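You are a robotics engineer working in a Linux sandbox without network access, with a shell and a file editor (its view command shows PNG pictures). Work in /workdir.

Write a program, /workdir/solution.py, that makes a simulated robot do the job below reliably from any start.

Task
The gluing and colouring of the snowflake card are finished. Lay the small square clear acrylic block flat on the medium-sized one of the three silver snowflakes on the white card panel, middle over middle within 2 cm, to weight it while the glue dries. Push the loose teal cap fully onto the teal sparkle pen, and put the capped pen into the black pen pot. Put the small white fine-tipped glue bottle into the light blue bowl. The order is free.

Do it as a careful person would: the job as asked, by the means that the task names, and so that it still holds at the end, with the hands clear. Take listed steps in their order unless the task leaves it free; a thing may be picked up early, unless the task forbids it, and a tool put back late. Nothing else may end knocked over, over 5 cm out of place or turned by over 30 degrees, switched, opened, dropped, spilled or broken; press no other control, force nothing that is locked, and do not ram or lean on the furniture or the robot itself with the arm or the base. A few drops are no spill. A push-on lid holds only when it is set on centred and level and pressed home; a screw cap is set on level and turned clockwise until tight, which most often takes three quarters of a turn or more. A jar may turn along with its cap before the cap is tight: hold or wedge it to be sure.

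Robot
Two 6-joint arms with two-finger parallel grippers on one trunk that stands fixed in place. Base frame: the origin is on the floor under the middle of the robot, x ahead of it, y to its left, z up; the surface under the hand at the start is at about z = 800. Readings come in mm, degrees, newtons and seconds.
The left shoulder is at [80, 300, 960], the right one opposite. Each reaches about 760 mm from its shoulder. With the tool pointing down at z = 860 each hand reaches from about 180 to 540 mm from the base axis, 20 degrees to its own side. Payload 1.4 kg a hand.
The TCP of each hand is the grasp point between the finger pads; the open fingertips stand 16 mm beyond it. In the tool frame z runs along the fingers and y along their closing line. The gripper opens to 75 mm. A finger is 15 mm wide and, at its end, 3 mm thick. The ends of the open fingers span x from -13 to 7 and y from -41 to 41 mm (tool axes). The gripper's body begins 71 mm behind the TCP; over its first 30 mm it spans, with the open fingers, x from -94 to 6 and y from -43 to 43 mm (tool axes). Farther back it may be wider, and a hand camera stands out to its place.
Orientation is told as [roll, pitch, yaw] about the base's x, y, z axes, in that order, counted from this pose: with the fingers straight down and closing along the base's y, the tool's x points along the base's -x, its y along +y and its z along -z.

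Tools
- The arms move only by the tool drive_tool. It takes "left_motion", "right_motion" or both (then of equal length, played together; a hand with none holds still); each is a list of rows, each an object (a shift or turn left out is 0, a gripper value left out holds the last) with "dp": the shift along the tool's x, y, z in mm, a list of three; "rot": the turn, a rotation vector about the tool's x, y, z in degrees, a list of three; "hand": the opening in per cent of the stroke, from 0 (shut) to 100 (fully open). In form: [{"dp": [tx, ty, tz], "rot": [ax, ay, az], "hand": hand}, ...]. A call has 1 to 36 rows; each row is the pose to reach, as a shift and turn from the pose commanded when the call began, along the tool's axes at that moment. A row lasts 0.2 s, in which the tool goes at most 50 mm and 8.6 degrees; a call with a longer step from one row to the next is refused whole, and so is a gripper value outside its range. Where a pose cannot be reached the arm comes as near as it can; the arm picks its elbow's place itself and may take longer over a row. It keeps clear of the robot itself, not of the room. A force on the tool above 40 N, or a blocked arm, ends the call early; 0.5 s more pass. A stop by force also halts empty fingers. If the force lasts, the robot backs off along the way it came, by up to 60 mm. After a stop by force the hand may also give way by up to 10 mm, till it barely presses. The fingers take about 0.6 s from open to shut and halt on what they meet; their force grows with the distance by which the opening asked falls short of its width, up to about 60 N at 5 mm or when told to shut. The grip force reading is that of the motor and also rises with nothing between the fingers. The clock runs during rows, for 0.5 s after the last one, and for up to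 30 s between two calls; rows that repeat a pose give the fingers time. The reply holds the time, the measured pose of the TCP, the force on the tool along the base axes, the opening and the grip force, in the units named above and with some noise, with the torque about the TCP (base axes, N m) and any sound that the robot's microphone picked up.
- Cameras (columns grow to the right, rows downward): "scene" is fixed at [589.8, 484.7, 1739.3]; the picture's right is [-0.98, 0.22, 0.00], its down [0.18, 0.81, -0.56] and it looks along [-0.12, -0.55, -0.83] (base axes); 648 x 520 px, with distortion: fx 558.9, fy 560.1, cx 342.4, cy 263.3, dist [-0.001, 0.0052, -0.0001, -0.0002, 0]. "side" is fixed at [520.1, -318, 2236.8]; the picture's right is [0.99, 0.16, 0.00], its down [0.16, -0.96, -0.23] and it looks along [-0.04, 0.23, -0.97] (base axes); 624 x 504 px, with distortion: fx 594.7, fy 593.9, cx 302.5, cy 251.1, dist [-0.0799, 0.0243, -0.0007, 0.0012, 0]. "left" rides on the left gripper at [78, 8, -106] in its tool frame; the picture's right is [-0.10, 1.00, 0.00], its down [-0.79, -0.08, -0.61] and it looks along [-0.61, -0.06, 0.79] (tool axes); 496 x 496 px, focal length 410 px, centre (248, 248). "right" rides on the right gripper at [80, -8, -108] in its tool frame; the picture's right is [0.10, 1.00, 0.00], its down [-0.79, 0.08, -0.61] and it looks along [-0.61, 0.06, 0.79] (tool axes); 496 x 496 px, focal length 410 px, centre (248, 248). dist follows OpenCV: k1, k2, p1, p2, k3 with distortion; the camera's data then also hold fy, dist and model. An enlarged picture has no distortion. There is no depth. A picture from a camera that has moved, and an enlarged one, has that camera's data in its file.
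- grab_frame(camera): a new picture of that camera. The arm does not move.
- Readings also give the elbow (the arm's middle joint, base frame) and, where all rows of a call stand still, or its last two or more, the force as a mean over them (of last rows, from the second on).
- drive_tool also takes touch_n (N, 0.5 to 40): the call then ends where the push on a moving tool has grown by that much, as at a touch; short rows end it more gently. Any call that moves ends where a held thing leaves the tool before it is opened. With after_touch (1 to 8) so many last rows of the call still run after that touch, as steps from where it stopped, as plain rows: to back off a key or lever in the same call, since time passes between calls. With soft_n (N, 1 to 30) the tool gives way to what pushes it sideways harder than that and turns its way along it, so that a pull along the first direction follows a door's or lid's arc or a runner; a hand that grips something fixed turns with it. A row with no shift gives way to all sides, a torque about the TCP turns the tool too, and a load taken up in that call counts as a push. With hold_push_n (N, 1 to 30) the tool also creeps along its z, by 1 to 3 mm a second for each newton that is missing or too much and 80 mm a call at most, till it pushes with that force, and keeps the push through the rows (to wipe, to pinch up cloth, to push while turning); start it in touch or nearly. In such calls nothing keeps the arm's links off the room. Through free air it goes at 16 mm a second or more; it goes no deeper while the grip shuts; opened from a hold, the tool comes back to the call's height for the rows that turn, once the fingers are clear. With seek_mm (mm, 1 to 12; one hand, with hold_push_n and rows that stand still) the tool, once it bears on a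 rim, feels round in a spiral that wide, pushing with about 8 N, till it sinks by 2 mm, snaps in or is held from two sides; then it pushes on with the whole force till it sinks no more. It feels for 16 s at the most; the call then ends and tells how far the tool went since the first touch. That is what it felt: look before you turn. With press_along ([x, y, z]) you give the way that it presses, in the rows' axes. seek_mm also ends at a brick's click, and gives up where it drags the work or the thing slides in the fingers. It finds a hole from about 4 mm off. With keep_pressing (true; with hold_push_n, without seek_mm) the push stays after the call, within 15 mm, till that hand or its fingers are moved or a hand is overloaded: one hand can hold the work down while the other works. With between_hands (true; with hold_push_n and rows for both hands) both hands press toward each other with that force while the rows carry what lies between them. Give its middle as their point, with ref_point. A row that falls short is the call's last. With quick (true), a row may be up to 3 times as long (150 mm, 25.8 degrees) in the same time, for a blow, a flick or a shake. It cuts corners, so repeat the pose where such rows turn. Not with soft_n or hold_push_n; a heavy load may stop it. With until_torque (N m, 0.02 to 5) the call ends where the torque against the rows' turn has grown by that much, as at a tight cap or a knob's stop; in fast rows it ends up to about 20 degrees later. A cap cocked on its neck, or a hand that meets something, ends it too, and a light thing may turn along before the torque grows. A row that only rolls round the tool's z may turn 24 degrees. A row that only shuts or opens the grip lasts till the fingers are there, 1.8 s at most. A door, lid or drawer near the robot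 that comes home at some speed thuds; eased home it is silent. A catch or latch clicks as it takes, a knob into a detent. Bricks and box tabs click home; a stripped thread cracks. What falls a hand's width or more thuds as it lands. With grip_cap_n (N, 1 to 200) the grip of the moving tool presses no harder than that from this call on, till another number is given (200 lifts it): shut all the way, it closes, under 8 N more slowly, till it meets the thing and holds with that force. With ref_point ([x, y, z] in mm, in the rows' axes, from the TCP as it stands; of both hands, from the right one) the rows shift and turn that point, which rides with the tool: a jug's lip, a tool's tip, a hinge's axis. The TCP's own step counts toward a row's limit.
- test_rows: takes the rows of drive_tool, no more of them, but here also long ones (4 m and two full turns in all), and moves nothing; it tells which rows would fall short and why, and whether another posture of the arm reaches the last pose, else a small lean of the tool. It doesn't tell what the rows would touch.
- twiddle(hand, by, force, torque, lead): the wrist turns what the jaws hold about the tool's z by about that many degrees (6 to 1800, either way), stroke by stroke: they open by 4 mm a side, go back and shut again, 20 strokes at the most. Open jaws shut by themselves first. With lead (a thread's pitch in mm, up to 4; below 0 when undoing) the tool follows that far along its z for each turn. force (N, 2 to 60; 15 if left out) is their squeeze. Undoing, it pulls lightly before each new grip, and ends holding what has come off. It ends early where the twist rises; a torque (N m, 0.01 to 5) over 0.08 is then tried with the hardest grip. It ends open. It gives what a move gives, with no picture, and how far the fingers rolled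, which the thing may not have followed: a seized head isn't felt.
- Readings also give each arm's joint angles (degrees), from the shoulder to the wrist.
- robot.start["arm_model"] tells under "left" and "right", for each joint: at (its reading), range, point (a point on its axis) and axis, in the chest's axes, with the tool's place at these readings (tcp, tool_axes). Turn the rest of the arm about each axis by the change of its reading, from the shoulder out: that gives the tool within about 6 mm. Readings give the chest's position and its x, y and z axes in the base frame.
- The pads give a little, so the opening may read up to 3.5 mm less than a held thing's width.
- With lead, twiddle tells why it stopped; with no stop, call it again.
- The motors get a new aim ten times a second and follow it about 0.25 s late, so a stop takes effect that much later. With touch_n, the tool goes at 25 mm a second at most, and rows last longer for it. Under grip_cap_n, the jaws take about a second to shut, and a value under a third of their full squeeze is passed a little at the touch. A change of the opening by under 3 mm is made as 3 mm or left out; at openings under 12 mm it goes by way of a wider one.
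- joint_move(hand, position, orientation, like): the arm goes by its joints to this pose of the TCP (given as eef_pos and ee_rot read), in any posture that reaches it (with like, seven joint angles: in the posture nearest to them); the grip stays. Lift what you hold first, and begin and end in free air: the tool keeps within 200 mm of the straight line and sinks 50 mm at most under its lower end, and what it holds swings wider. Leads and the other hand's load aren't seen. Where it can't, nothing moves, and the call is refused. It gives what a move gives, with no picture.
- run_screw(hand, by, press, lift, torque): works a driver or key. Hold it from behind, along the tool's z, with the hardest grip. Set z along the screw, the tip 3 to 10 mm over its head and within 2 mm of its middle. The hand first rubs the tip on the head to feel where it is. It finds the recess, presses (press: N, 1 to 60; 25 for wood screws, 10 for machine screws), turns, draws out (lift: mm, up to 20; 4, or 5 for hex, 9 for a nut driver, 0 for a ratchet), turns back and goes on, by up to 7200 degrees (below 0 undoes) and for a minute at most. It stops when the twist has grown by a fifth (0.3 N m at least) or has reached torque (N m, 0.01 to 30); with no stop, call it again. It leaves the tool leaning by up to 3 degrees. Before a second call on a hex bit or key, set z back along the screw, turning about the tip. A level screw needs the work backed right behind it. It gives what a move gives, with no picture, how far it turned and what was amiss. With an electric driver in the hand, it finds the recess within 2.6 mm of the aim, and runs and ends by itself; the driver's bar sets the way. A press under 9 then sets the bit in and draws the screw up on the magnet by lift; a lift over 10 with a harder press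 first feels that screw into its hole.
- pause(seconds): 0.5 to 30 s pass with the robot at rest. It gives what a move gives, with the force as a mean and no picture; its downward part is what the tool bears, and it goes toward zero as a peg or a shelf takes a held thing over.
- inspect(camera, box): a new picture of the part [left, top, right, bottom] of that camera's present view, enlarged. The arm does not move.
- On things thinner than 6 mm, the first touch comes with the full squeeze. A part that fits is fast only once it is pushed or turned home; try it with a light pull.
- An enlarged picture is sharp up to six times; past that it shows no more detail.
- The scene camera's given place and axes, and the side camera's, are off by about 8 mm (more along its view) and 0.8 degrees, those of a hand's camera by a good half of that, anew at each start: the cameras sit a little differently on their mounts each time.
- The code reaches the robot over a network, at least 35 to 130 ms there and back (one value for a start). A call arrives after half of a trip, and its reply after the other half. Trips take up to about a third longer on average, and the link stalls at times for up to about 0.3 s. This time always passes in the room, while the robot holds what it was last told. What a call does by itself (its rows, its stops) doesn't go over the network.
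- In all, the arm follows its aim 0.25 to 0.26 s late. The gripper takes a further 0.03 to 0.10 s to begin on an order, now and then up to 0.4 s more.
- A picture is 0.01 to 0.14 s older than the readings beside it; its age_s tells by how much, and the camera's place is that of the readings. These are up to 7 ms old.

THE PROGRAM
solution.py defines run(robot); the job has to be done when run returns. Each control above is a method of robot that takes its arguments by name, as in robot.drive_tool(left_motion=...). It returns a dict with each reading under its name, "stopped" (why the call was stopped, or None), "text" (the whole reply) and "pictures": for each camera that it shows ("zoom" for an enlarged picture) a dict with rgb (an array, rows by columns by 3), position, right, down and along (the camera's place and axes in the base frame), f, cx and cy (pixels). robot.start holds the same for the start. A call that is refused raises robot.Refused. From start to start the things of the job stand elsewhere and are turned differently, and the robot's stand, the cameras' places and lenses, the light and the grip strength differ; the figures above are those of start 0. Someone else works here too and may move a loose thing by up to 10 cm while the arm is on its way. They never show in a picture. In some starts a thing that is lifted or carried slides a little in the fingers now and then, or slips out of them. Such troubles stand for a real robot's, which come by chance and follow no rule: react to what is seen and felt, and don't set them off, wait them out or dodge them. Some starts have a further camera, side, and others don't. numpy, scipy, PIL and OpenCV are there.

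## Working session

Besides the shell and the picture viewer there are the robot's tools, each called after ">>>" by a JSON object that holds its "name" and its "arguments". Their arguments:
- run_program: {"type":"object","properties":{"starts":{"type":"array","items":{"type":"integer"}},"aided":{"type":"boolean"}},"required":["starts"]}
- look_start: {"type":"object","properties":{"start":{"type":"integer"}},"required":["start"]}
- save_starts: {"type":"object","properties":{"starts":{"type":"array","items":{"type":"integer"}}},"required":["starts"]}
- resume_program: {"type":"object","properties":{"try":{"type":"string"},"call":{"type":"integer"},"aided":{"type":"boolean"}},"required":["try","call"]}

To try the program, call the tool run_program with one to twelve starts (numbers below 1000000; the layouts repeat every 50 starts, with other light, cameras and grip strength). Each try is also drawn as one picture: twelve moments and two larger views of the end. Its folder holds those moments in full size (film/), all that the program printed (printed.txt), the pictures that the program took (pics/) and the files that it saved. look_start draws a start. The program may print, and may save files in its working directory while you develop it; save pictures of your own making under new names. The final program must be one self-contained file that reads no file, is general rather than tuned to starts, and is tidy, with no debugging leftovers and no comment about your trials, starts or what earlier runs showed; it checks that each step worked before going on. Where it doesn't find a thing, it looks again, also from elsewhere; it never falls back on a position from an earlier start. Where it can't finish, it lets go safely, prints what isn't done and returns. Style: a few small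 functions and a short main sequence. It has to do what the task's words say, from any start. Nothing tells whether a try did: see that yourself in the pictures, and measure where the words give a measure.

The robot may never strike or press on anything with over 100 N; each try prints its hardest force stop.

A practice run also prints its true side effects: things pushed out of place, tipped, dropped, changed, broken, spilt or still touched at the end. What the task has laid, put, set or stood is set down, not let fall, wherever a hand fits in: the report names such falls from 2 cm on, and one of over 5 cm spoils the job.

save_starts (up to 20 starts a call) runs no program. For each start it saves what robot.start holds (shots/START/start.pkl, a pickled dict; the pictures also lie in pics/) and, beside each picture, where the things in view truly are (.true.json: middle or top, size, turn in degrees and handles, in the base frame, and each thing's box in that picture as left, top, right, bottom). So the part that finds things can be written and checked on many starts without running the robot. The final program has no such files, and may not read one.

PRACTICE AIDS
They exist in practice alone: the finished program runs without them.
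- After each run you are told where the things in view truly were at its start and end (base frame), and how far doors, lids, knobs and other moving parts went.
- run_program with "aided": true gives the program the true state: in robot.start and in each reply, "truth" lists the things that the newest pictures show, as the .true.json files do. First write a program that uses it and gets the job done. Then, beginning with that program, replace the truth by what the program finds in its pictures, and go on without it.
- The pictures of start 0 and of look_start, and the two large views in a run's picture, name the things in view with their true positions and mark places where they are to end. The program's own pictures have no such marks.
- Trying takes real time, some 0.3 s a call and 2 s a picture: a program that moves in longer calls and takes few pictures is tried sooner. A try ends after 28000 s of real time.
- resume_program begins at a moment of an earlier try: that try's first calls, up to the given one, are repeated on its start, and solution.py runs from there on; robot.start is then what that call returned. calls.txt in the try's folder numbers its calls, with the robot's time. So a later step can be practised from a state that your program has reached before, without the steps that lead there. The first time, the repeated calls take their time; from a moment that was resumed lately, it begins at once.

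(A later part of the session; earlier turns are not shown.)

```bash
cd /workdir; cat src/50_bench.py src/60_handling.py
```

```text
# ---------------------------------------------------------------- finding things

class Bench:
    """The robot at its table, and where it has last seen each thing."""

    def __init__(self, robot):
        readings = dict(robot.start)
        self.left, self.right = self.arms = [Arm(robot, name, readings) for name in SIDES]
        self.left.partner, self.right.partner = self.right, self.left
        self.cameras = [FixedCamera(robot, name) for name in ("scene", "side") if name in robot.start["pictures"]]
        self.seen, self.tiles = {}, {}
        self.doubted = []  # sightings on which a grasp has failed
        self.flake = self.mat = None
        self.bare_pot = None  # the teal seen over the pot before the pen went in
        self.pen = PEN  # CAPPED_PEN once the cap has snapped on

    def posts(self, *without):
        return np.vstack([np.zeros((0, 4)), *(s.posts() for name, s in self.seen.items() if name not in without)])

    def park(self, showing=None):
        sights = [self.cameras[0].sight(showing)] if showing else []
        for arm in self.arms:
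            arm.park(self.posts(), *sights)

    def lookouts(self):
        """Cameras with the table in view: first those in the room, then that of each free hand, held high."""
        yield from self.cameras
        for arm in self.arms:
            for (reach, pitch), swing in product(((330, 82), (440, 62)), (20, -15, -45)):
                pose = [60, 300 * arm.side, 1045] + reach * level(swing * arm.side), attitude(swing * arm.side, pitch)
                if not arm.held and arm.room(pose) > 3 and arm.clearance(pose, self.posts()) > 20:
                    arm.partner.park(self.posts())
                    arm.travel(pose, self.posts())
                    yield arm

    def grounded(self, guess):
        """The guess, raised if the mat lies under it."""
        lift = (CARD - TABLE) * (abs(guess.pose[0] - self.mat)[:2] < MAT_HALF).all()
        return replace(guess, pose=shifted(guess.pose, lift * Z))

    def hidden(self, camera, view, guess):
        """Whether another thing is known to be at that place or in front of it, or an arm is in the way."""
        sight = np.vstack([at_height(guess.pose[0], TABLE), np.linspace(guess.pose[0], view.pose[0], 100)])
        sight = np.c_[sight, np.zeros(len(sight))]
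        return (gap_to(sight, np.vstack([TRUNK, self.posts(guess.shape.name)])) < 2
                or any(gap_between(sight, arm.balls(arm.pose())) < 12 for arm in self.arms if arm is not camera))

    def guesses(self, camera, shapes):
        """The likeliest places for a thing on the part of the table that the arms reach, tile by tile."""
        rough, whole = [], isinstance(camera, Arm) and look(camera)
        for tile in product(self.mat[0] + [-290, -80], range(-375, 376, 250)):
            key = camera, tile, self.left.readings["time"]
            view = self.tiles[key] = whole or self.tiles.get(key) or look(camera, patch(at_height(tile, TABLE), 190, 190))
            rough += [(self.grounded(guess), view) for shape in shapes
                      for guess in match(view, shape, on_table(shape, tile), (105, 125), 2.0, shape.turns, count=2)]
        rough = [(guess, view) for guess, view in rough if not self.hidden(camera, view, guess)]
        rough.sort(key=lambda pair: -pair[0].score)
        return sorted((refine(view, guess) for guess, view in rough[:5]), key=lambda guess: -guess.score)

    def belief(self, sighting):
        """Its score, less far out and for each grasp that failed there. A standing cap also looks like a lying one."""
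        doubts = sum(old.shape is sighting.shape and np.linalg.norm(old.pose[0] - sighting.pose[0]) < 15
                     for old in self.doubted)
        nearness = 1 - np.linalg.norm(sighting.pose[0] - self.mat + 250 * X) / 2000
        return sighting.score * nearness * 0.65**doubts * (1.25 if sighting.shape is STANDING_CAP else 1)

    def search(self, shapes):
        """The likeliest place that an enlarged picture bears out, from the first camera that shows any."""
        for camera in self.lookouts():
            guesses = self.guesses(camera, shapes)
            checked = [inspect(camera, guess) for guess in guesses[:3]
                       if guess.score > max(0.5 * guess.shape.enough, 0.6 * guesses[0].score)]
            if any(checked):
                return max(filter(None, checked), key=self.belief)
        raise Trouble(f"the {shapes[0].name} is not to be seen")

    def find(self, shape):
        """Look for a thing, first where it was, and note its place."""
        self.park(self.seen.get(shape.name))
        last = self.seen.pop(shape.name, None)
        found = last and last not in self.doubted and inspect(self.cameras[0], last)
        if not found or found.score < 0.7 * last.score:
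            found = self.search((STANDING_CAP, CAP) if shape.name == CAP.name else (shape,))
        self.seen[shape.name] = found
        return found

    def check_in_place(self, thing):
        """It is Trouble if the cameras that have a free view of a thing no longer see it there."""
        free = [camera for camera in self.cameras
                if all(gap_between(camera.sight(thing), arm.balls(arm.pose())) > -10 for arm in self.arms)]
        if free and not any(now and np.linalg.norm(now.pose[0] - thing.pose[0]) < 12
                            for now in (inspect(camera, thing) for camera in free)):
            raise Trouble(f"the {thing.shape.name} is no longer where it was seen")


def inspect(camera, guess):
    """The thing as an enlarged picture of the guessed place shows it, or None."""
    view = look(camera, placed(guess.pose, guess.shape.points()) + 25 * slab(1, 0)[:, None])
    found = refine(view, match(view, guess.shape, guess.pose, 16, 2.0, guess.shape.turns)[0])
    return found if found.score > found.shape.enough else None


def get_ready(bench):
    """Clear the view, find the card, calibrate arms and cameras on the mat and see where the things are."""
    for arm in bench.arms:
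        arm.step(shifted(arm.pose(), Z * (TABLE + 190 - arm.pose()[0][2])), speed=120)
    bench.park()
    for camera in bench.lookouts():
        flake, score = find_flake(look(camera), [620, 0], (330, 400))
        if score > 0.055:
            bench.flake, bench.mat = flake, flake + MAT_MIDDLE
            break
    else:
        raise Trouble("the snowflake card is not to be seen")
    for camera in bench.cameras:
        calibrate_fixed(camera, (flake, np.eye(3)))
    roughly = bench.find(POT).posts() + [0, 0, 20, 0]
    mat = calibrate(bench.arms, [survey_mat(arm, flake, roughly) for arm in bench.arms], flake)
    bench.flake, bench.mat = mat[0], mat[0] + MAT_MIDDLE
    for camera in bench.cameras:
        calibrate_fixed(camera, mat)
    for shape in (POT, BOWL, PEN, BOTTLE, BLOCK, CAP):
        with suppress(Trouble):
            bench.find(shape)


# ---------------------------------------------------------------- picking up and setting down

@dataclass
class Grasp:
    """A way to take a thing, told in the thing's own frame."""
    arm: Arm
    heading: float
    pitch: float
    along: float  # from the thing's origin to the fingertips, along the hand's heading
    merit: float = 0.0
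    height: float = 1.5  # of the hand's lowest point over what the thing lies on

    def pose(self, sighting):
        heading = bearing(sighting.pose[1][:, 0]) + self.heading
        axes, ground = attitude(heading, self.pitch), sighting.pose[0][2] - sighting.shape.height
        point = sighting.pose[0] + self.along * level(heading) - 10 * axes[:, 2]
        return at_height(point, ground + self.height - (hand_points(0) @ axes[2]).min()), axes

    def hover(self, sighting):
        """The pose from which the hand's camera looks down on it as steeply as it can with all of it in view."""
        pose = nudge(self.pose(sighting), np.r_[-85 * Z, 0, 0, 0])
        points = placed(inverse(pose), placed(sighting.pose, sighting.shape.points())) - self.arm.mount[0]
        return nudge(pose, np.r_[X * (points[:, 0] + 0.22 * points[:, 2]).max(), 0, 0, 0])


def gape_for(shape):
    return min(shape.width() + 24, FULL_OPENING)


def best_grasp(bench, sighting, grasps):
    """Of the grasps within reach, the one with the most merit and room, or None, after its rating."""
    posts, gape, rated = bench.posts(sighting.shape.name), gape_for(sighting.shape), []
    for grasp in grasps:
        arm, pose, hover = grasp.arm, grasp.pose(sighting), grasp.hover(sighting)
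        room = min(arm.room(p) for p in (pose, hover, shifted(pose, 40 * Z)))
        if room > 3:
            gap = min(arm.clearance(pose, posts, gape), arm.clearance(shifted(pose, 40 * Z), posts, gape),
                      arm.clearance(hover, posts, FULL_OPENING))
            if gap > -8:
                rated.append((grasp.merit + min(room, 12) + min(gap, 30) + 3 * min(gap, 8), grasp))
    return max(rated, key=lambda option: option[0], default=(-999, None))


def confirm(arm, before):
    """Look at a thing again from close by. It is Trouble if it is not where it was seen."""
    view, shape = look(arm), before.shape
    now = refine(view, match(view, shape, before.pose, 24, 1.5, range(-15, 16, 5) if len(shape.turns) > 1 else [0])[0])
    if now.score < 0.6 * shape.enough or np.linalg.norm(now.pose[0] - before.pose[0]) > 14:
        raise Trouble(f"the {shape.name} is no longer where it was seen")
    return now


def take_hold(arm, thing, force):
    """Shut the fingers on a thing and note how it lies between them: centred, and square to them."""
    arm.grip(0, force)
    if not -5 < arm.opening() - thing.shape.width() < 4:
        raise Trouble(f"the {arm.name} hand misses the {thing.shape.name}")
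    place, axes = compose(inverse(arm.pose()), thing.pose)
    side = axes[:, 0] if abs(axes[1, 0]) < 0.7 else axes[:, 1]
    arm.held = Sighting(thing.shape, (place * [1, 0, 1], turn_onto(side, side * [1, 0, 1]) @ axes))


def lift(bench, sighting, grasp):
    """Look at a thing again from close by, grip it and lift it. Gives the arm."""
    arm = grasp.arm
    if arm.held:
        empty_hands(bench)
    arm.partner.park(bench.posts())
    arm.grip(FULL_OPENING)
    arm.travel(grasp.hover(sighting), bench.posts())
    bench.doubted.append(sighting)
    sighting = confirm(arm, sighting)
    pose = grasp.pose(sighting)
    arm.grip(gape_for(sighting.shape))
    arm.slide(shifted(pose, 35 * Z), (0.5, 1))
    arm.slide(pose, (0.4, 0.8, 1), speed=40)
    arm.settle(pose, within=1.5, tries=2)
    take_hold(arm, sighting, sighting.shape.squeeze)
    del bench.seen[sighting.shape.name], bench.doubted[-1]
    arm.slide(shifted(pose, 40 * Z), (0.4, 1), speed=50)
    return arm


def pick_up(bench, sighting, grasps):
    """Lift a thing in the best of these ways. If it lies too far or badly for all, it is first moved to the middle."""
    grasp = best_grasp(bench, sighting, grasps)[1]
    if grasp:
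        return lift(bench, sighting, grasp)
    shape, others = sighting.shape, []
    period, length = min(shape.turns.stop, 180), np.ptp(shape.points()[:, 0])
    for arm, heading, pitch, part in product(bench.arms, range(0, 360, 10), (42, 50, 60, 75, 90), (-0.25, 0, 0.25)):
        skew = min(heading % period, -heading % period)
        if skew <= 20:
            merit = pitch / 10 - skew / 2 - 40 * abs(part) - 40 * bool(arm.held)
            others.append(Grasp(arm, heading, pitch, part * length, merit))
    grasp = best_grasp(bench, sighting, others)[1]
    if not grasp:
        raise Trouble(f"no hand can get at the {shape.name}")
    set_down(bench, lift(bench, sighting, grasp), grasps)
    raise Trouble(f"the {shape.name} had to be moved first")


def let_go(arm, back, extra=12):
    """Open just enough and draw the fingers away by that shift."""
    arm.grip(arm.opening() + extra)
    arm.held = None
    arm.slide(shifted(arm.pose(), back), (0.3, 1))


def resting(arm):
    """The hand's pitch at which what it holds comes down squarely on the table, and the TCP's height then."""
    points = np.vstack([hand_points(0), placed(arm.held.pose, arm.held.shape.points())])

    def awkwardness(pitch):
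        up = attitude(0, pitch)[2]
        slope = arm.held.pose[1][:, 0] @ up
        return arm.held.pose[0] @ up - (points @ up).min() + 40 * abs(slope) * np.sqrt(1.001 - slope**2)

    pitch = min(range(36, 111), key=awkwardness)
    return pitch, TABLE + 1 - (points @ attitude(0, pitch)[2]).min()


def set_down(bench, arm, grasps=()):
    """Lay what a hand holds on the bare table before the mat, where there is room and one of these grasps will work."""
    (pitch, height), held = resting(arm), arm.held

    def merit(pose):
        room = min(arm.room(pose), arm.room(shifted(pose, 40 * Z)), 10)
        gap = min(arm.clearance(pose, bench.posts(), FULL_OPENING), 40)
        place, axes = compose(pose, held.pose)
        lying = Sighting(held.shape, on_table(held.shape, place, bearing(axes[:, 0])))
        regrasp = best_grasp(bench, lying, grasps if room > 3 and gap > 5 else ())[0]
        return regrasp + 5 * room + gap - (abs(place[1]) + place[0]) / 8

    pose = max(((at_height((bench.mat[0] - MAT_HALF[0] - x, y), height), attitude(heading, pitch))
                for x, y, heading in product((90, 130, 170), range(-120, 121, 40), range(-90, 91, 20))), key=merit)
    arm.partner.park(bench.posts())
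    arm.travel(shifted(pose, 40 * Z), bench.posts())
    arm.slide(pose, (0.5, 0.85, 1), speed=30)
    let_go(arm, 50 * Z)
    bench.seen[held.shape.name] = Sighting(held.shape, on_table(held.shape, compose(pose, held.pose)[0]), 1.0)
    bench.find(held.shape)


def empty_hands(bench):
    """Lay down what the hands hold. A pen that is held by its end is first passed to the other hand."""
    for arm in bench.arms:
        if arm.held and resting(arm)[1] > TABLE + 60:
            with suppress(Trouble):
                pass_pen(bench, arm, ACROSS_FINGERS[arm.partner.name])
                arm = arm.partner
        if arm.held:
            set_down(bench, arm)


def holder(bench, shape):
    return next((arm for arm in bench.arms if arm.held and arm.held.shape is shape), None)


# ---------------------------------------------------------------- the glue

def pick_up_glue(bench):
    grasps = [Grasp(bench.right, heading, pitch, 0, -abs(pitch - 65) / 4 - heading / 30, 3)
              for heading, pitch in product((0, 180), range(45, 91, 5))]
    return pick_up(bench, bench.find(BOTTLE), grasps)


def glue_is_in(bowl, camera):
    guess = at_height(bowl.pose[0], TABLE + 25), np.eye(3)
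    view = look(camera, None if isinstance(camera, Arm) else patch(guess[0], 80, 80))
    return match(view, BOTTLE, guess, 20, 1.5, BOTTLE.turns)[0].score > 0.12


def put_glue_in_bowl(bench):
    bowl = bench.find(BOWL)
    if not holder(bench, BOTTLE) and BOTTLE.name not in bench.seen and any(glue_is_in(bowl, c) for c in bench.cameras):
        return
    arm = holder(bench, BOTTLE) or pick_up_glue(bench)
    options = [arm.carrying((at_height(bowl.pose[0], TABLE + 29) - 2 * level(heading), turn(Z * heading) @ turn(Y * -16)))
               for heading in range(0, 360, 10)]
    posts = bench.posts(BOWL.name)
    pose = max(options, key=lambda p: min(arm.room(p), arm.room(shifted(p, 55 * Z)), arm.clearance(p, posts), 40))
    arm.travel(shifted(pose, 55 * Z), bench.posts())
    pose = shifted(pose, confirm(arm, bowl).pose[0] - bowl.pose[0])
    arm.slide(pose, (0.5, 0.85, 1), speed=40)
    let_go(arm, 60 * Z)
    if not glue_is_in(confirm(arm, bowl), arm):
        raise Trouble("the glue bottle is not seen in the bowl")


# ---------------------------------------------------------------- the block

def block_on_flake(bench, arm, held):
    """The hand's pose that sets the block, so held, down on the snowflake, and what that pose is worth."""
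    ahead, options = bearing(bench.flake - [60, 300 * arm.side, 0]), []
    points = np.vstack([hand_points(48), placed(held, BLOCK.points())])
    pitch = np.degrees(np.arcsin(held[1][2, 2] * -1))
    for short, tilt, swing in product(range(0, 16, 3), range(0, 9, 2), (0, -15, 15, -30, 30)):
        if pitch - tilt < 35.5:
            continue
        axes = attitude(ahead + swing, pitch - tilt)
        pose = at_height(bench.flake - short * level(ahead) - axes @ held[0], CARD + 2.5 - (points @ axes[2]).min()), axes
        room = arm.room(pose)
        if room > 2:
            gap = arm.clearance(pose, bench.posts(BLOCK.name), FULL_OPENING)
            options.append((min(gap, 25) + min(room, 10) / 2 - 2 * short - tilt - abs(swing) / 10, pose))
            if gap > 25 and room > 10:
                break
    return max(options, key=lambda option: option[0], default=(-999, None))


def pick_up_block(bench):
    block, grasps = bench.find(BLOCK), []
    for arm, pitch, along in product(bench.arms, (42, 46, 52, 60), (-20, -14, -7, 0)):
        held = compose(inverse(Grasp(arm, 0, pitch, along).pose(block)), block.pose)
        merit = block_on_flake(bench, arm, held)[0] + along / 3 + pitch / 5
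        grasps += [Grasp(arm, heading, pitch, along, merit) for heading in range(0, 360, 90) if merit > -500]
    return pick_up(bench, block, grasps)


def follow_flake(bench):
    """Note it if the card has been moved."""
    flake, score = find_flake(look(bench.cameras[0], patch(bench.flake, 150, 150)), bench.flake, 135)
    if score > 0.07 and np.linalg.norm(flake - bench.flake) > 6:
        bench.flake = flake


def check_block(bench, laid):
    follow_flake(bench)
    for camera in bench.lookouts():
        view = look(camera, patch(laid[0], 80, 80))
        block = refine(view, match(view, BLOCK, laid, 30, 1.5, range(-20, 21, 5))[0])
        if block.score > BLOCK.enough:
            bench.seen[BLOCK.name] = block
            if np.linalg.norm(block.pose[0] - bench.flake) < 16:
                return
            break
    raise Trouble("the block is not seen in the middle of the snowflake")


def lay_block_on_flake(bench):
    follow_flake(bench)
    arm = holder(bench, BLOCK) or pick_up_block(bench)
    follow_flake(bench)
    pose = block_on_flake(bench, arm, arm.held.pose)[1]
    if pose is None:
        raise Trouble("the snowflake is out of reach")
    back = 35 * Z - 20 * level(bearing(pose[1][:, 2]))
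    arm.travel(shifted(pose, back), bench.posts())
    arm.slide(shifted(pose, 8 * Z), (0.6, 1), speed=40)
    arm.slide(pose, (0.6, 1), speed=30)
    laid = at_height(arm.holding()[0], CARD + BLOCK.height), turn(Z * bearing(arm.holding()[1][:, 0]))
    let_go(arm, back, extra=16)
    bench.park()
    check_block(bench, laid)
```

```bash
cd /workdir; cat src/70_pen.py src/80_main.py
```

```text
# ---------------------------------------------------------------- the pen and its cap

def pen_hold(along, angle):
    """The pen's pose in a hand that grips it at this point of its length, turned by this angle between the pads."""
    axes = turn(Y * angle)
    return np.array([-3.0, 0.0, 10.0]) - along * axes[:, 0], axes


BY_BUTT, BY_CAP = pen_hold(-32, -82), pen_hold(66, 119)
ACROSS_FINGERS = {"left": pen_hold(20, 180), "right": pen_hold(-20, 0)}
CAP_ON_PEN = (PEN_SHOULDER + CAP_HALF) * X, turn(Y * 180)
NIB_LENGTH = PEN_TIP - PEN_SHOULDER
PEN_GAPE, RUN_UP = 36, 68


def backed(pose, away):
    return nudge(pose, np.r_[away, 0, 0, 0])


def hold_options(arm, held, pen, away):
    """The hand's poses, rolled round the pen, that hold it at this pose and can go back by away."""
    for roll in range(0, 360, 15):
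        pose = compose(nudge(pen, np.r_[0, 0, 0, X * roll]), inverse(held))
        q, room = solve_joints(arm.side, pose)
        if room > 8 and solve_joints(arm.side, backed(pose, away))[1] > 8:
            across = unit(np.cross(pen[1][:, 0], compose(pose, arm.mount)[0] - pen[0]))
            strain = max(abs(q[4] - 90) - (60 if arm.name == "left" else 35), 0)
            yield min(room, 20) / 2 - strain / 3 + 2 * np.cross(across, pen[1][:, 0])[2], pose, across


def meeting(bench, holds, aways, openings):
    """Poses in which both hands have the pen, each by its hold, and their cameras see it from two sides."""
    posts, pairs = bench.posts(), []
    for x, y, z, heading in product((0, 40), (-80, -40, 0, 40), (980, 1030, 1080), (50, 60, 70, 85)):
        pen = np.array([max(bench.mat[0] - 312, 400) + x, y, z]), turn(Z * heading)
        options = [list(hold_options(arm, held, pen, away)) for arm, held, away in zip(bench.arms, holds, aways)]
        pairs += [(a[0] + b[0] - 20 * (a[2] @ b[2]) ** 2 - z / 50, a[1], b[1]) for a, b in product(*options)]
    for _, *poses in sorted(pairs, key=lambda pair: -pair[0]):
        hands = [placed(pose, hand_points(opening)) for pose, opening in zip(poses, openings)]
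        if cdist(*hands).min() > 12 and all(arm.clearance(backed(pose, away * t), posts) > 25
                                            for arm, pose, away in zip(bench.arms, poses, aways) for t in (0, 1)):
            return poses
    raise Trouble("the hands find no room to meet")


def pick_up_pen(bench):
    ways = [*product([0], range(70, 111, 10), (10, 25)), *product([180], (42, 50, 60, 70, 80, 90), (-20, -30))]
    grasps = [Grasp(bench.left, heading, pitch, along, -abs(pitch - 80) / 5) for heading, pitch, along in ways]
    pick_up(bench, bench.find(bench.pen), grasps)


def see_hold(arm, views, shape):
    """Correct how a hand holds the pen or its cap from views of it."""
    pose, scores = triangulate(views, shape, arm.holding())
    if max(scores) < 0.1:
        raise Trouble(f"the {shape.name} is not seen in the {arm.name} hand")
    arm.held.pose = compose(inverse(arm.pose()), pose)


def pass_pen(bench, giver, hold):
    """The other hand takes the pen, by this hold. The right hand is always the one nearer to the butt."""
    taker, order = giver.partner, slice(None, None, giver.side)
    poses = meeting(bench, (giver.held.pose, hold)[order], (-60 * Z, -80 * Z)[order], (PEN_WIDTH, PEN_GAPE)[order])
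    giving, taking = poses[order]
    giver.travel(giving, bench.posts())
    taker.grip(PEN_GAPE)
    taker.travel(backed(taking, -80 * Z), bench.posts())
    see_hold(giver, (look(giver), look(taker)), giver.held.shape)
    taking = in_line(compose(taking, hold), giver.holding(), hold)
    taker.slide(taking, (0.4, 0.8, 1), speed=50)
    taker.settle(taking)
    take_hold(taker, Sighting(giver.held.shape, giver.holding()), 200 if hold is BY_BUTT else CAP.squeeze)
    let_go(giver, -60 * giving[1][:, 2], extra=25)
    bench.park()


def in_line(present, wanted, held):
    """The hand's pose that takes a round thing, so held, from its present pose onto the wanted one's axis."""
    return compose((wanted[0], turn_onto(present[1][:, 0], wanted[1][:, 0]) @ present[1]), inverse(held))


def pick_up_cap(bench):
    """A standing cap has its mouth down. Of a lying one, the hand's camera sees the nearer end."""
    left, cap = bench.left, bench.find(CAP)
    if cap.shape is STANDING_CAP:
        ways = product(range(-90, 91, 10), (50, 56, 61, 70))
        pick_up(bench, cap, [Grasp(left, heading, pitch, 0, -abs(pitch - 61) / 2, 24) for heading, pitch in ways])
        left.held = Sighting(CAP, nudge(left.held.pose, np.r_[0, 0, 0, Y * 90]))
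    else:
        pick_up(bench, cap, [Grasp(left, heading, pitch, 0, -pitch / 5) for heading, pitch in product((0, 180), (80, 85, 90))])
        if mouth_is_near(left) != (left.held.pose[1][0, 0] > 0):
            left.held.pose = nudge(left.held.pose, np.r_[0, 0, 0, Y * 180])


def mouth_is_near(arm):
    return MOUTH(arm)


def cap_offset(bench):
    """The way from the cap's seat on the pen to its mouth."""
    return placed(bench.left.holding(), CAP_HALF * X) - placed(bench.right.holding(), PEN_SHOULDER * X)


def see_pen_and_cap(bench):
    views = look(bench.right), look(bench.left)
    for arm, shape in zip(bench.arms, (CAP, PEN_POINT)):
        see_hold(arm, views, shape)


def face_pen_and_cap(bench):
    left, right = bench.arms
    holds = compose(left.held.pose, inverse(CAP_ON_PEN)), right.held.pose
    aways = 10 * holds[0][1][:, 0], -RUN_UP * holds[1][1][:, 0]
    poses = meeting(bench, holds, aways, (PEN_WIDTH, PEN_WIDTH))
    left.travel(poses[0], bench.posts())
    right.travel(backed(poses[1], aways[1]), bench.posts())


def thread_pen_into_cap(bench):
    """Steer the nib into the cap by eye. The hand keeps creeping on, as its joints lag anew at each reversal."""
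    left, right = bench.arms
    for _ in range(70):
        if np.linalg.norm(cap_offset(bench)) < NIB_LENGTH + 20:
            see_pen_and_cap(bench)
        offset, axis = cap_offset(bench), right.holding()[1][:, 0]
        gap = offset @ axis
        aside = offset - gap * axis
        miss = np.linalg.norm(aside)
        if gap < NIB_LENGTH + 3 and miss > (3.2 if gap > NIB_LENGTH - 4 else 7):
            right.shift((gap - RUN_UP) * axis)
            seat = compose(left.holding(), inverse(CAP_ON_PEN))
            right.step(in_line(right.holding(), backed(seat, -RUN_UP * X), right.held.pose))
        elif gap < 4:
            return
        else:
            right.shift(0.7 * aside + min(gap - 1, np.interp(miss, (1.5, 4), (4.5, 2))) * axis)
    raise Trouble("the nib does not go into the cap")


def press_together(bench, forces):
    """Aim each joint past its place by just what it yields, so that the hands push without shifting."""
    axis, motions = bench.right.holding()[1][:, 0], {}
    for arm in bench.arms:
        q = solve_joints(arm.side, arm.read_pose())[0]
        give = yielding(arm.side, arm.read_pose(), -arm.side * axis)
        aims = [forward(arm.side, q + give * force) for force in forces]
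        motions[arm.name + "_motion"] = [as_row(difference(aims[0], aim)) for aim in aims[1:]]
    bench.left.readings.update(bench.left.robot.drive_tool(**motions))
    return "snap" in bench.left.readings["text"]


def push_cap_home(bench):
    """Press harder and harder until the cap is heard to snap on, then ease off."""
    for force in range(5, 36, 5):
        snapped = press_together(bench, np.linspace(force - 5, force, 4))
        if snapped or bench.left.readings["stopped"]:
            break
    press_together(bench, np.linspace(force, 0, 10))
    if not snapped:
        raise Trouble("the cap does not snap on")


def hangs_from_fingers(arm):
    return bool(arm.held) and arm.held.shape is CAPPED_PEN and arm.held.pose[1][:, 0] @ BY_CAP[1][:, 0] > 0.93


def cap_pen(bench):
    """Cap the pen between the hands. The left hand keeps it if its hold suits the pot, else the right."""
    left, right = bench.arms
    face_pen_and_cap(bench)
    axis = right.holding()[1][:, 0]
    try:
        thread_pen_into_cap(bench)
        push_cap_home(bench)
    except Trouble:
        right.shift(-RUN_UP * axis)
        raise
    with suppress(Trouble):
        see_pen_and_cap(bench)
    bench.pen = right.held.shape = CAPPED_PEN
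    left.held = Sighting(CAPPED_PEN, compose(inverse(left.pose()), right.holding()))
    done = right if hangs_from_fingers(left) else left
    let_go(done, -70 * done.pose()[1][:, 2], extra=25)
    done.park(bench.posts())


def way_into_pot(arm, floor, free, heading):
    """Poses that lower the pen, each leaning it back only as far as the arm's reach needs, and what the way costs."""
    hinge, way, cost = level(bearing(floor - [60, 300 * arm.side, 0]) - 90), [], 0
    for height in np.linspace(200, 8, 13):
        butt = floor + height * Z + np.interp(height, (30, 130), (4, 9)) * free
        for lean in range(0, 31, 2):
            axes = turn(hinge * lean) @ turn(Z * heading) @ turn(Y * -90)
            pose = arm.carrying((butt - PEN_BUTT * axes[:, 0], axes))
            if arm.room(pose) > 6:
                break
        else:
            return np.inf, None
        way.append(pose)
        cost += lean / 8
    return cost + 12 * abs(pose[1][:, 1] @ free) + abs(solve_joints(arm.side, pose)[0][4] - 90) / 6, way


def teal_over(pot, camera):
    """The area of teal that a camera sees over the pot's rim."""
    view = look(camera, placed(pot.pose, post((-20, 70), (70, 70))))
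    middle = pot.pose[0] + 25 * Z
    return vivid(view.sample(patch(middle, 55, 1.0, view.pose[1][:, 0], view.pose[1][:, 1]))[0]).sum()


def pen_is_in_pot(bench):
    if bench.bare_pot is None or holder(bench, CAPPED_PEN):
        return False
    pot = bench.find(POT)
    return any(teal_over(pot, camera) > bare + 60 for camera, bare in zip(bench.cameras, bench.bare_pot))


def see_hanging_pen(bench):
    """Correct how the left hand holds the capped pen, from its own view and that of a camera in the room."""
    left = bench.left
    for camera in bench.cameras:
        views = look(left), look(camera, placed(left.holding(), CAPPED_PEN.points() * [1.2, 4, 4]))
        pose, scores = triangulate(views, CAPPED_PEN, left.holding())
        if scores[-1] > 0.2:
            left.held.pose = compose(inverse(left.pose()), pose)
            return


def put_pen_in_pot(bench):
    """Lower the pen butt first into the free middle of the pot, past the thick marker that stands near it."""
    left, pot = bench.left, bench.find(POT)
    floor = at_height(pot.pose[0], MAT)
    view = look(bench.cameras[0], placed(pot.pose, post((-20, 50), (60, 50))))
    marker = match(view, MARKER, on_table(MARKER, floor), 22, 1.0, [0])[0]
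    free = level(bearing(floor - marker.pose[0])) * (marker.score > MARKER.enough)
    heading = min(range(0, 360, 10), key=lambda heading: way_into_pot(left, floor, free, heading)[0])
    way = way_into_pot(left, floor, free, heading)[1]
    if not way:
        raise Trouble("the pen pot is out of reach")
    bench.bare_pot = [teal_over(pot, camera) for camera in bench.cameras]
    left.travel(way[0], bench.posts())
    see_hanging_pen(bench)
    bench.check_in_place(pot)
    way, passed = way_into_pot(left, floor, free, heading)[1] or way, []
    try:
        for pose in way:
            passed.append(pose)
            left.step(pose, speed=40)
        bench.check_in_place(pot)
    except Trouble:
        for pose in passed[::-1]:
            left.step(pose)
        raise
    let_go(left, 70 * Z, extra=6)
    if not pen_is_in_pot(bench):
        raise Trouble("the pen is not seen in the pot")


def cap_and_pot_pen(bench):
    left, right = bench.arms
    if pen_is_in_pot(bench):
        return
    if not hangs_from_fingers(left) and not right.held:
        if not holder(bench, bench.pen):
            empty_hands(bench)
            pick_up_pen(bench)
        pass_pen(bench, left, BY_BUTT)
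    if bench.pen is PEN:
        if not left.held:
            pick_up_cap(bench)
        cap_pen(bench)
    if right.held:
        pass_pen(bench, right, BY_CAP)
    put_pen_in_pot(bench)


# ---------------------------------------------------------------- the whole job

def recover(bench):
    """After a mishap: note what has slipped out, free empty fingers and go back to the waiting places."""
    bench.left.readings.update(bench.left.robot.pause(seconds=1))
    for arm in bench.arms:
        with suppress(Trouble):
            arm.check_hold()
    for arm in bench.arms:
        if not arm.held:
            arm.grip(arm.opening() + 16)
        if arm.pose()[0][2] < TABLE + 60:
            arm.slide(shifted(arm.pose(), 50 * Z))
    bench.park()


def persist(bench, step):
    """Try a step until it is done or the same trouble has come four times. A repeat makes it start afresh."""
    mishaps, troubles = (Trouble, bench.left.robot.Refused, ValueError, cv2.error), []
    while True:
        try:
            step(bench)
            return True
        except mishaps as trouble:
            print(f"Setback: {trouble}.")
            troubles.append(str(trouble))
        repeats = troubles.count(troubles[-1])
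        give_up = repeats == 4 or len(troubles) == 12
        for remedy in (recover, empty_hands, recover) if give_up or repeats == 2 else (recover,):
            with suppress(*mishaps):
                remedy(bench)
        if give_up:
            return False


def run(robot):
    bench = Bench(robot)
    jobs = {"the glue bottle is not in the bowl": put_glue_in_bowl,
            "the pen is not capped and in the pot": cap_and_pot_pen,
            "the block is not on the snowflake": lay_block_on_flake}
    ready = persist(bench, get_ready)
    undone = [lack for lack, job in jobs.items() if not (ready and persist(bench, job))]
    print(f"Not done: {'; '.join(undone)}." if undone else "Done.")
```

```bash
cd /workdir; cat dev/m_g.py; cat dev/devlog.py; cat dev/sub.py; cat dev/digest.py; cat dev/kept.py; ls; ls dev
```

```text
NAMES={'pen':'teal sparkle pen','capped pen':'teal sparkle pen','cap':'teal pen cap','pen pot':'pen pot','glue bottle':'fine-tip glue bottle','block':'small acrylic block','bowl':'blue sorting bowl'}
WATCH={};CARRIED=set();OFF={}
KEEP=[];LAST=[];BENCH=[]
def keep(tag,views,*more):
    def slim(v):
        p=dict(v.picture);p['rgb']=cv2.imencode('.png',p['rgb'])[1];return (p,v.pose,v.grey)
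    with open('keep.pkl','ab') as f: pickle.dump((tag,[slim(v) for v in (views if isinstance(views,(list,tuple)) else [views])],dict(TRUTH),*more),f)
def watch(bench,r,tag):
    held={NAMES[a.held.shape.name]:a for a in bench.arms if a.held}
    if any(a.held and a.held.shape is CAPPED_PEN for a in bench.arms): held['teal pen cap']=None
    for t in r.get('truth') or []:
        n=t['name'];c=np.array(t['centre'],float)
        if n in held:
            a=held[n];WATCH.pop(n,None)
            if a:
                d=a.pose()[1].T@(c-a.holding()[0])
                if np.linalg.norm(d-OFF.get((n,a.name),0))>8: LOG(f"   ~held {n} {a.name} off in tool by",d,tag,bench.left.readings['time']);OFF[n,a.name]=d
        elif n not in ('pen','pencil','glue nozzle') and bench.left.readings['time']>=0:
            if n in WATCH and np.linalg.norm(WATCH[n][0]-c)>3.5 and n not in CARRIED: LOG(f"   ~MOVED {n}",WATCH[n][0],'->',c,f"yaw {t['yaw']} tilt {t['tilt']} between {WATCH[n][1]:.0f}s and {bench.left.readings['time']:.0f}s")
            CARRIED.discard(n);WATCH[n]=c,bench.left.readings['time']
class Spy:
    def __init__(s,r): s._r=r;s.bench=None
    def __getattr__(s,n):
        f=getattr(s._r,n)
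        if n not in ('grab_frame','inspect'): return f
        def g(**k):
            r=f(**k);note_truth(r)
            if s.bench: watch(s.bench,r,k['camera'])
            return r
        return g
def after(n,hook):
    G=globals();f=G[n]
    def g(*a,**k):
        r=f(*a,**k);hook(r,*a,**k);return r
    G[n]=g
def MOUTH(arm):
    v=look(arm);t=TRUTH['teal pen cap'];keep('mouth',v,arm.holding(),arm.pose())
    ax=arm.pose()[1].T@axis_of(t);LOG('  mouth axis in tool',ax,t['yaw'],t['tilt']);return ax[0]<0
def spy_on(robot,bench=None):
    G=globals();spy=Spy(robot);note_truth(robot.start)
    if bench:
        for x in bench.arms+bench.cameras: x.robot=spy
    bench=spy.bench=bench or Bench(spy);trace(bench);watch(bench,robot.start,'start');BENCH.append(bench)
    now=lambda: f"{bench.left.readings['time']:.0f}s"
    G['print']=lambda *a: LOG(now(),'PRINT',*a)
    for n in ('get_ready','put_glue_in_bowl','pass_pen','cap_pen','put_pen_in_pot','lay_block_on_flake','set_down'):
        after(n,lambda r,*a,n=n: LOG('==',n,now(),*[solve_joints(x.side,x.read_pose())[0].round() for x in bench.arms]))
    def ready(r,b):
        report(bench,robot);LOG('  fixed',*[(c.name,c.error) for c in bench.cameras])
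        pickle.dump(dict(errors=[a.errors for a in bench.arms],grey=[a.grey for a in bench.arms],cams=[(c.error,c.grey) for c in bench.cameras],flake=bench.flake,seen={k:(s.shape is STANDING_CAP,s.pose) for k,s in bench.seen.items()}),open('state.pkl','wb'))
    after('get_ready',ready)
    cf=G['confirm']
    def confirm(arm,before):
        try: r=cf(arm,before)
        except Trouble:
            keep('confirm!',LAST[-1],before.shape.name,before.pose)
            raise
        keep('confirm',LAST[-1],before.shape.name,before.pose)
        LOG('  confirm',r.shape.name,round(r.score,2),r.pose[0]-before.pose[0]);return r
    G['confirm']=confirm
    lg=G['let_go']
    def let_go(arm,*a,**k):
        CARRIED.add(NAMES[arm.held.shape.name])
        if arm.held.shape is CAPPED_PEN: CARRIED.add('teal pen cap')
        lg(arm,*a,**k)
    G['let_go']=let_go
    def looked(v,*a): LAST[:]=LAST[-2:]+[v]
    after('look',looked)
    def tri(r,views,shape,pose):
        d=difference(pose,r[0]);d[3]=0
        if max(r[1])<0.25 or shape is CAPPED_PEN: keep('tri',views,shape.name,pose)
        if max(r[1])<0.25 or abs(d).max()>6 or shape is CAPPED_PEN: LOG(f'   hold {shape.name}',np.round(r[1],2).tolist(),d)
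    after('triangulate',tri)
    sh=Arm.shift
    def shift(s,v,**k):
        if bench.left.held and bench.right.held:
            o,ax=cap_offset(bench),s.holding()[1][:,0];_CAP.append(f'{o@ax:.0f}/{np.linalg.norm(o-(o@ax)*ax):.1f}')
        sh(s,v,**k)
    Arm.shift=shift
    def pressed(r,b,forces):
        if _CAP: LOG('  creep',len(_CAP),*_CAP[-60:],'ang',np.degrees(b.right.holding()[1].T@b.left.holding()[1][:,0])[1:]);_CAP.clear()
        if r: LOG('  push',forces[-1],[k for k in b.left.readings if not k.startswith(('left','right'))])
    after('press_together',pressed)
    def gl(r,b,c):
        sc=match(LAST[-1],BOTTLE,(at_height(b.pose[0], TABLE + 25), np.eye(3)),20,1.5,BOTTLE.turns)[0].score;LOG('CHECK glue',c.name,r,round(sc,2),'bowl',round(b.score,2))
    after('glue_is_in',gl)
    after('put_glue_in_bowl',lambda r,b: [glue_is_in(b.find(BOWL),c) for c in b.cameras])
    after('get_ready',lambda r,b: [glue_is_in(b.seen['bowl'],c) for c in b.cameras])
    after('teal_over',lambda r,p,c: LOG('  teal',c.name,round(r)))
    after('check_block',lambda r,b,laid: LOG('CHECK block',round(b.seen['block'].score,2),'seen',b.seen['block'].pose[0]-b.flake,'true',np.subtract(TRUTH['small acrylic block']['centre'],TRUTH['medium silver snowflake']['centre']) if TRUTH else ''))
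    after('find_flake',lambda r,v,near,half: half==135 and LOG('  flake',r[0]-near,round(r[1],3)))
    st=Arm.step;steps=[0]
    def step(s,goal,speed=60):
        st(s,goal,speed)
        if s.held and s.held.shape is CAPPED_PEN and speed==40 and TRUTH and 'pen pot' in bench.seen and np.linalg.norm((s.holding()[0]-bench.seen['pen pot'].pose[0])[:2])<70:
            steps[0]+=1
            if steps[0] in (5,13): POTLOG(bench,steps[0])
    Arm.step=step
    return bench
_run,_Bench=run,Bench
def run(robot):
    try:
        bench=spy_on(robot);globals()['Bench']=lambda r: bench
        if 'tweak' in globals(): tweak(bench)
        _run(robot)
    except Exception: LOG('CRASH',traceback.format_exc()[-900:])

import pickle, time, traceback
np.set_printoptions(precision=1,suppress=True,linewidth=200)
_F=open('log.txt','w')
def LOG(*a): _F.write(' '.join(map(str,a))+'\n');_F.flush()
TRUTH={}
def note_truth(r):
    for t in r.get('truth') or []:
        if t['name'] not in ('pen','pencil'): TRUTH[t['name']]=t
def dumpview(v): return (v.picture,v.pose,v.grey)
def trace(bench):
    G=globals()
    def brief(v):
        if isinstance(v,Sighting): return f'{v.shape.name}@{v.pose[0]}/{bearing(v.pose[1][:,0]):.0f}:{v.score:.2f}'
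        if isinstance(v,tuple) and len(v)==2 and isinstance(v[1],Grasp): v=v[1]
        if isinstance(v,Grasp): return f'{v.arm.name} h{v.heading} p{v.pitch} a{v.along}'
        if isinstance(v,(Arm,FixedCamera)): return v.name
        return ''
    def wrap(n):
        f=G[n]
        def g(*a,**k):
            t=time.process_time();r=f(*a,**k)
            if n!='best_grasp' or a[1].score>0: LOG(f"{bench.left.readings['time']:.0f}s",n,*[b for b in map(brief,a) if b],'->',brief(r),f'cpu{time.process_time()-t:.1f}')
            return r
        G[n]=g
    for n in ('inspect','best_grasp','lift'): wrap(n)
    gr=Arm.grip
    def grip(s,o,f=200):
        gr(s,o,f)
        if o==0: LOG('  grip',s.name,s.opening(),s.readings[s.name+'_gripper_force'],s.pose()[0],s.readings[s.name+'_force'])
    Arm.grip=grip
    cl=Arm.call
    def call(s,rows,**o):
        cl(s,rows,**o);t=s.readings['text']
        extra=[l for l in t.split('\n') if not l.startswith(('time','left_','right_','chest','truth')) and 'joints allow' not in l and 'stops so far' not in l]
        if any(extra): LOG('  TEXT',s.name,' '.join(extra)[:300])
    Arm.call=call

SNAPS={}
def axis_of(t):
    y,k=np.radians(t['yaw']),np.radians(t['tilt']);return np.array([np.sin(k)*np.cos(y),np.sin(k)*np.sin(y),np.cos(k)])
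def SNAP(bench,tag,pts=None):
    rb=bench.left.robot;d={'views':{},'arms':{}};TRUTH.clear()
    held=[a.holding() for a in bench.arms if a.held]
    if pts is None: pts=np.vstack([placed(a.holding(),a.held.shape.points()) for a in bench.arms if a.held])
    for a in bench.arms:
        r=rb.grab_frame(camera=a.name);note_truth(r);d['views'][a.name]=dumpview(a.view(r['pictures'][a.name]))
        d['arms'][a.name]=(a.pose(),a.held and (a.held.shape.name,a.held.pose),a.opening(),a.readings[a.name+'_force'])
    d['views']['scene']=dumpview(look(bench.cameras[0],np.vstack([pts+15,pts-15])));note_truth(rb.grab_frame(camera='scene'))
    d['truth']={k:v for k,v in TRUTH.items() if 'teal' in k};SNAPS[tag]=d;pickle.dump(SNAPS,open('snaps.pkl','wb'))
    for a in bench.arms:
        if a.held:
            t=TRUTH.get('teal pen cap' if a.held.shape.name=='cap' else 'teal sparkle pen');H=a.holding()
            LOG(tag,a.name,a.held.shape.name,'open',a.opening(),'F',a.readings[a.name+'_force'],'est',H[0],round(bearing(H[1][:,0]),1),'true',t and (t['centre'],t['yaw'],t['tilt']),
                'in tool',t and placed(inverse(a.pose()),np.array(t['centre'],float)),'vs',a.held.pose[0])
def report(bench,robot):
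    note_truth(robot.grab_frame(camera='scene'))
    M={'pen':'teal sparkle pen','cap':'teal pen cap','pen pot':'pen pot','glue bottle':'fine-tip glue bottle','block':'small acrylic block','bowl':'blue sorting bowl'}
    for n,s in bench.seen.items():
        if M.get(n) in TRUTH: LOG(' ',n,round(s.score,2),(s.pose[0]-TRUTH[M[n]]['centre'])[:2],round(bearing(s.pose[1][:,0])))
class Proxy:
    def __init__(s,robot,start): s._r=robot;s.start=start
    def __getattr__(s,n): return getattr(s._r,n)
def resume(robot,rundir):
    n=int(rundir.split('start')[-1]);st=pickle.load(open(f'/workdir/runs/{rundir}/state.pkl','rb'))
    bench=Bench(Proxy(robot,pickle.load(open(f'/workdir/shots/{n}/start.pkl','rb'))));bench.left.readings.update(robot.pause(seconds=0.5))
    for a,e,g in zip(bench.arms,st['errors'],st['grey']): a.errors,a.grey=e,g
    for c,(e,g) in zip(bench.cameras,st['cams']): c.error,c.grey=e,g
    bench.flake=st['flake'];bench.mat=bench.flake+MAT_MIDDLE;return bench,st
def true_gap(bench):
    TRUTH.clear();note_truth(bench.left.robot.grab_frame(camera='scene'));p,c=TRUTH.get('teal sparkle pen'),TRUTH.get('teal pen cap')
    return p and c and (round(float(np.linalg.norm(np.subtract(p['centre'],c['centre'])))-56.5,1),p['centre'],p['yaw'],p['tilt'],c['yaw'],c['tilt'])

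_CAP=[]
def CAPLOG(bench,gap,aside):
    l,r=bench.arms;_CAP.append(f'{gap:.0f}/{np.linalg.norm(aside):.1f}')
    if gap<4 or len(_CAP)>=45: LOG('  creep',*_CAP,'ang',np.degrees(r.holding()[1].T@l.holding()[1][:,0])[1:]);_CAP.clear()
def HOLDLOG(arm,shape,pose,scores):
    d=difference(arm.holding(),pose);d[3]=0
    if max(scores)<0.25 or abs(d).max()>4: LOG(f'   hold {arm.name} {shape.name}',np.round(scores,2).tolist(),d)
def POTLOG(bench,h):
    TRUTH.clear();note_truth(bench.left.robot.grab_frame(camera='scene'));p,c,pot=TRUTH.get('teal sparkle pen'),TRUTH.get('teal pen cap'),TRUTH.get('pen pot')
    H=bench.left.holding();e=placed(H,X*-70)-at_height(bench.seen['pen pot'].pose[0],803)
    if p and c and pot: a,b=np.array(p['centre']),np.array(c['centre']);LOG('  pot',h,'est butt',e,'true butt',a+(a-b)*70/56.5-at_height(pot['centre'],803),'mid',a-at_height(pot['centre'],803))
def sub(p,*pairs):
    p='/workdir/'+p;s=open(p).read()
    for a,b in pairs:
        assert s.count(a)==1,(p,a,s.count(a));s=s.replace(a,b)
    open(p,'w').write(s)
def between(p,a,b,new):
    p='/workdir/'+p;s=open(p).read();i=s.index(a);j=s.index(b,i+1) if b else len(s);open(p,'w').write(s[:i]+new+s[j:])
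import sys,glob,re
pat=sys.argv[2] if len(sys.argv)>2 else 'MOVED|PRINT|FAILED|TEXT|~held|not confirmed|CHECK block|   hold|push |pot 0'
for f in sorted(glob.glob(f'/workdir/runs/{sys.argv[1]}/log.txt'),key=lambda f:(f.split('/')[-2][:3],int(f.split('start')[-1].split('/')[0]))):
    print('#',f.split('/')[-2])
    for l in open(f):
        if re.search(pat,l) and not re.search(r'TEXT \w+ stops so far: \d+$',l.strip()): print('  ',re.sub(r' +',' ',l.strip())[:230])
import sys,glob,pickle;sys.path.insert(0,'/workdir/dev')
from sol import *
from mont import grid,save
np.set_printoptions(precision=1,suppress=True,linewidth=200)
def kept(pattern,*tags):
    for d in sorted(glob.glob(f'/workdir/runs/{pattern}/keep.pkl')):
        f=open(d,'rb')
        while True:
            try: tag,views,T,*more=pickle.load(f)
            except EOFError: break
            if tag in tags:
                vs=[View({**p,'rgb':cv2.imdecode(p['rgb'],1)},pose,g) for p,pose,g in views]
                yield (d.split('/')[-2],tag,vs,T,*more)
def draw(v,shape,pose,col=(255,0,0)):
    im=v.picture['rgb'].copy()
    for pts,_ in shape.parts:
        px=v.project(placed(pose,pts));cv2.polylines(im,[cv2.convexHull(np.int32(px*8))],True,col,1,cv2.LINE_AA,3)
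    return im
import json
from rp import pic,fake
from summ import truth
def runviews(run):
    """all pictures of a run as (name, View)"""
    st=pickle.load(open(f'/workdir/runs/{run}/state.pkl','rb'));b=Bench(fake(run))
    for a,e,g in zip(b.arms,st['errors'],st['grey']): a.errors,a.grey=e,g
    for c,(e,g) in zip(b.cameras,st['cams']): c.error,c.grey=e,g
    b.flake=st['flake'];b.mat=b.flake+MAT_MIDDLE;out=[]
    for f in sorted(glob.glob(f'/workdir/runs/{run}/pics/*.png'),key=lambda f:int(f.split('/')[-1].split('_')[0])):
        n=f.split('/')[-1][:-4];out.append(n)
    def get(n):
        p=pic(f'/workdir/runs/{run}/pics/{n}');k=n.split('_')[1]
        if k=='zoom':
            c=[c for c in b.cameras if np.linalg.norm(np.subtract(p['position'],b.left.robot.start['pictures'][c.name]['position']))<1]
            cam=c[0] if c else b.left if p['position'][1]>0 else b.right
        else: cam={c.name:c for c in b.cameras+b.arms}[k]
        return cam.view(p)
    return b,out,get
__pycache__
dev
pics
runs
shots
solution.py
src
start0
v
__pycache__
build.sh
cal1.pkl
cal2.py
cal3.py
devlog.py
digest.py
evalcal.py
feas.py
fitcal.py
fl_proto.py
geo.py
k1.py
k10.py
k11.py
k12.py
k13.py
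k14.py
k15.py
k16.py
k17.py
k18.py
k19.py
k2.py
k20.py
k21.py
k22.py
k23.py
k24.py
k25.py
k3.py
k4.py
k5.py
k6.py
k7.py
k8.py
k9.py
kept.py
kin.py
lastpics.py
lint.py
m_a.py
m_b.py
m_c.py
m_d.py
m_data.py
m_e.py
m_f.py
m_g.py
m_r.py
m_s.py
mat.pkl
mat2.pkl
matpose.py
meet.py
mont.py
overlay.py
plotD.py
recal.py
rp.py
showsnap.py
sol.py
sub.py
summ.py
t_det.py
t_flake.py
t_flake2.py
t_hue.py
t_marker.py
t_meet.py
t_pot.py
t_show.py
t_tri.py
t_wide.py
views010.pkl
```

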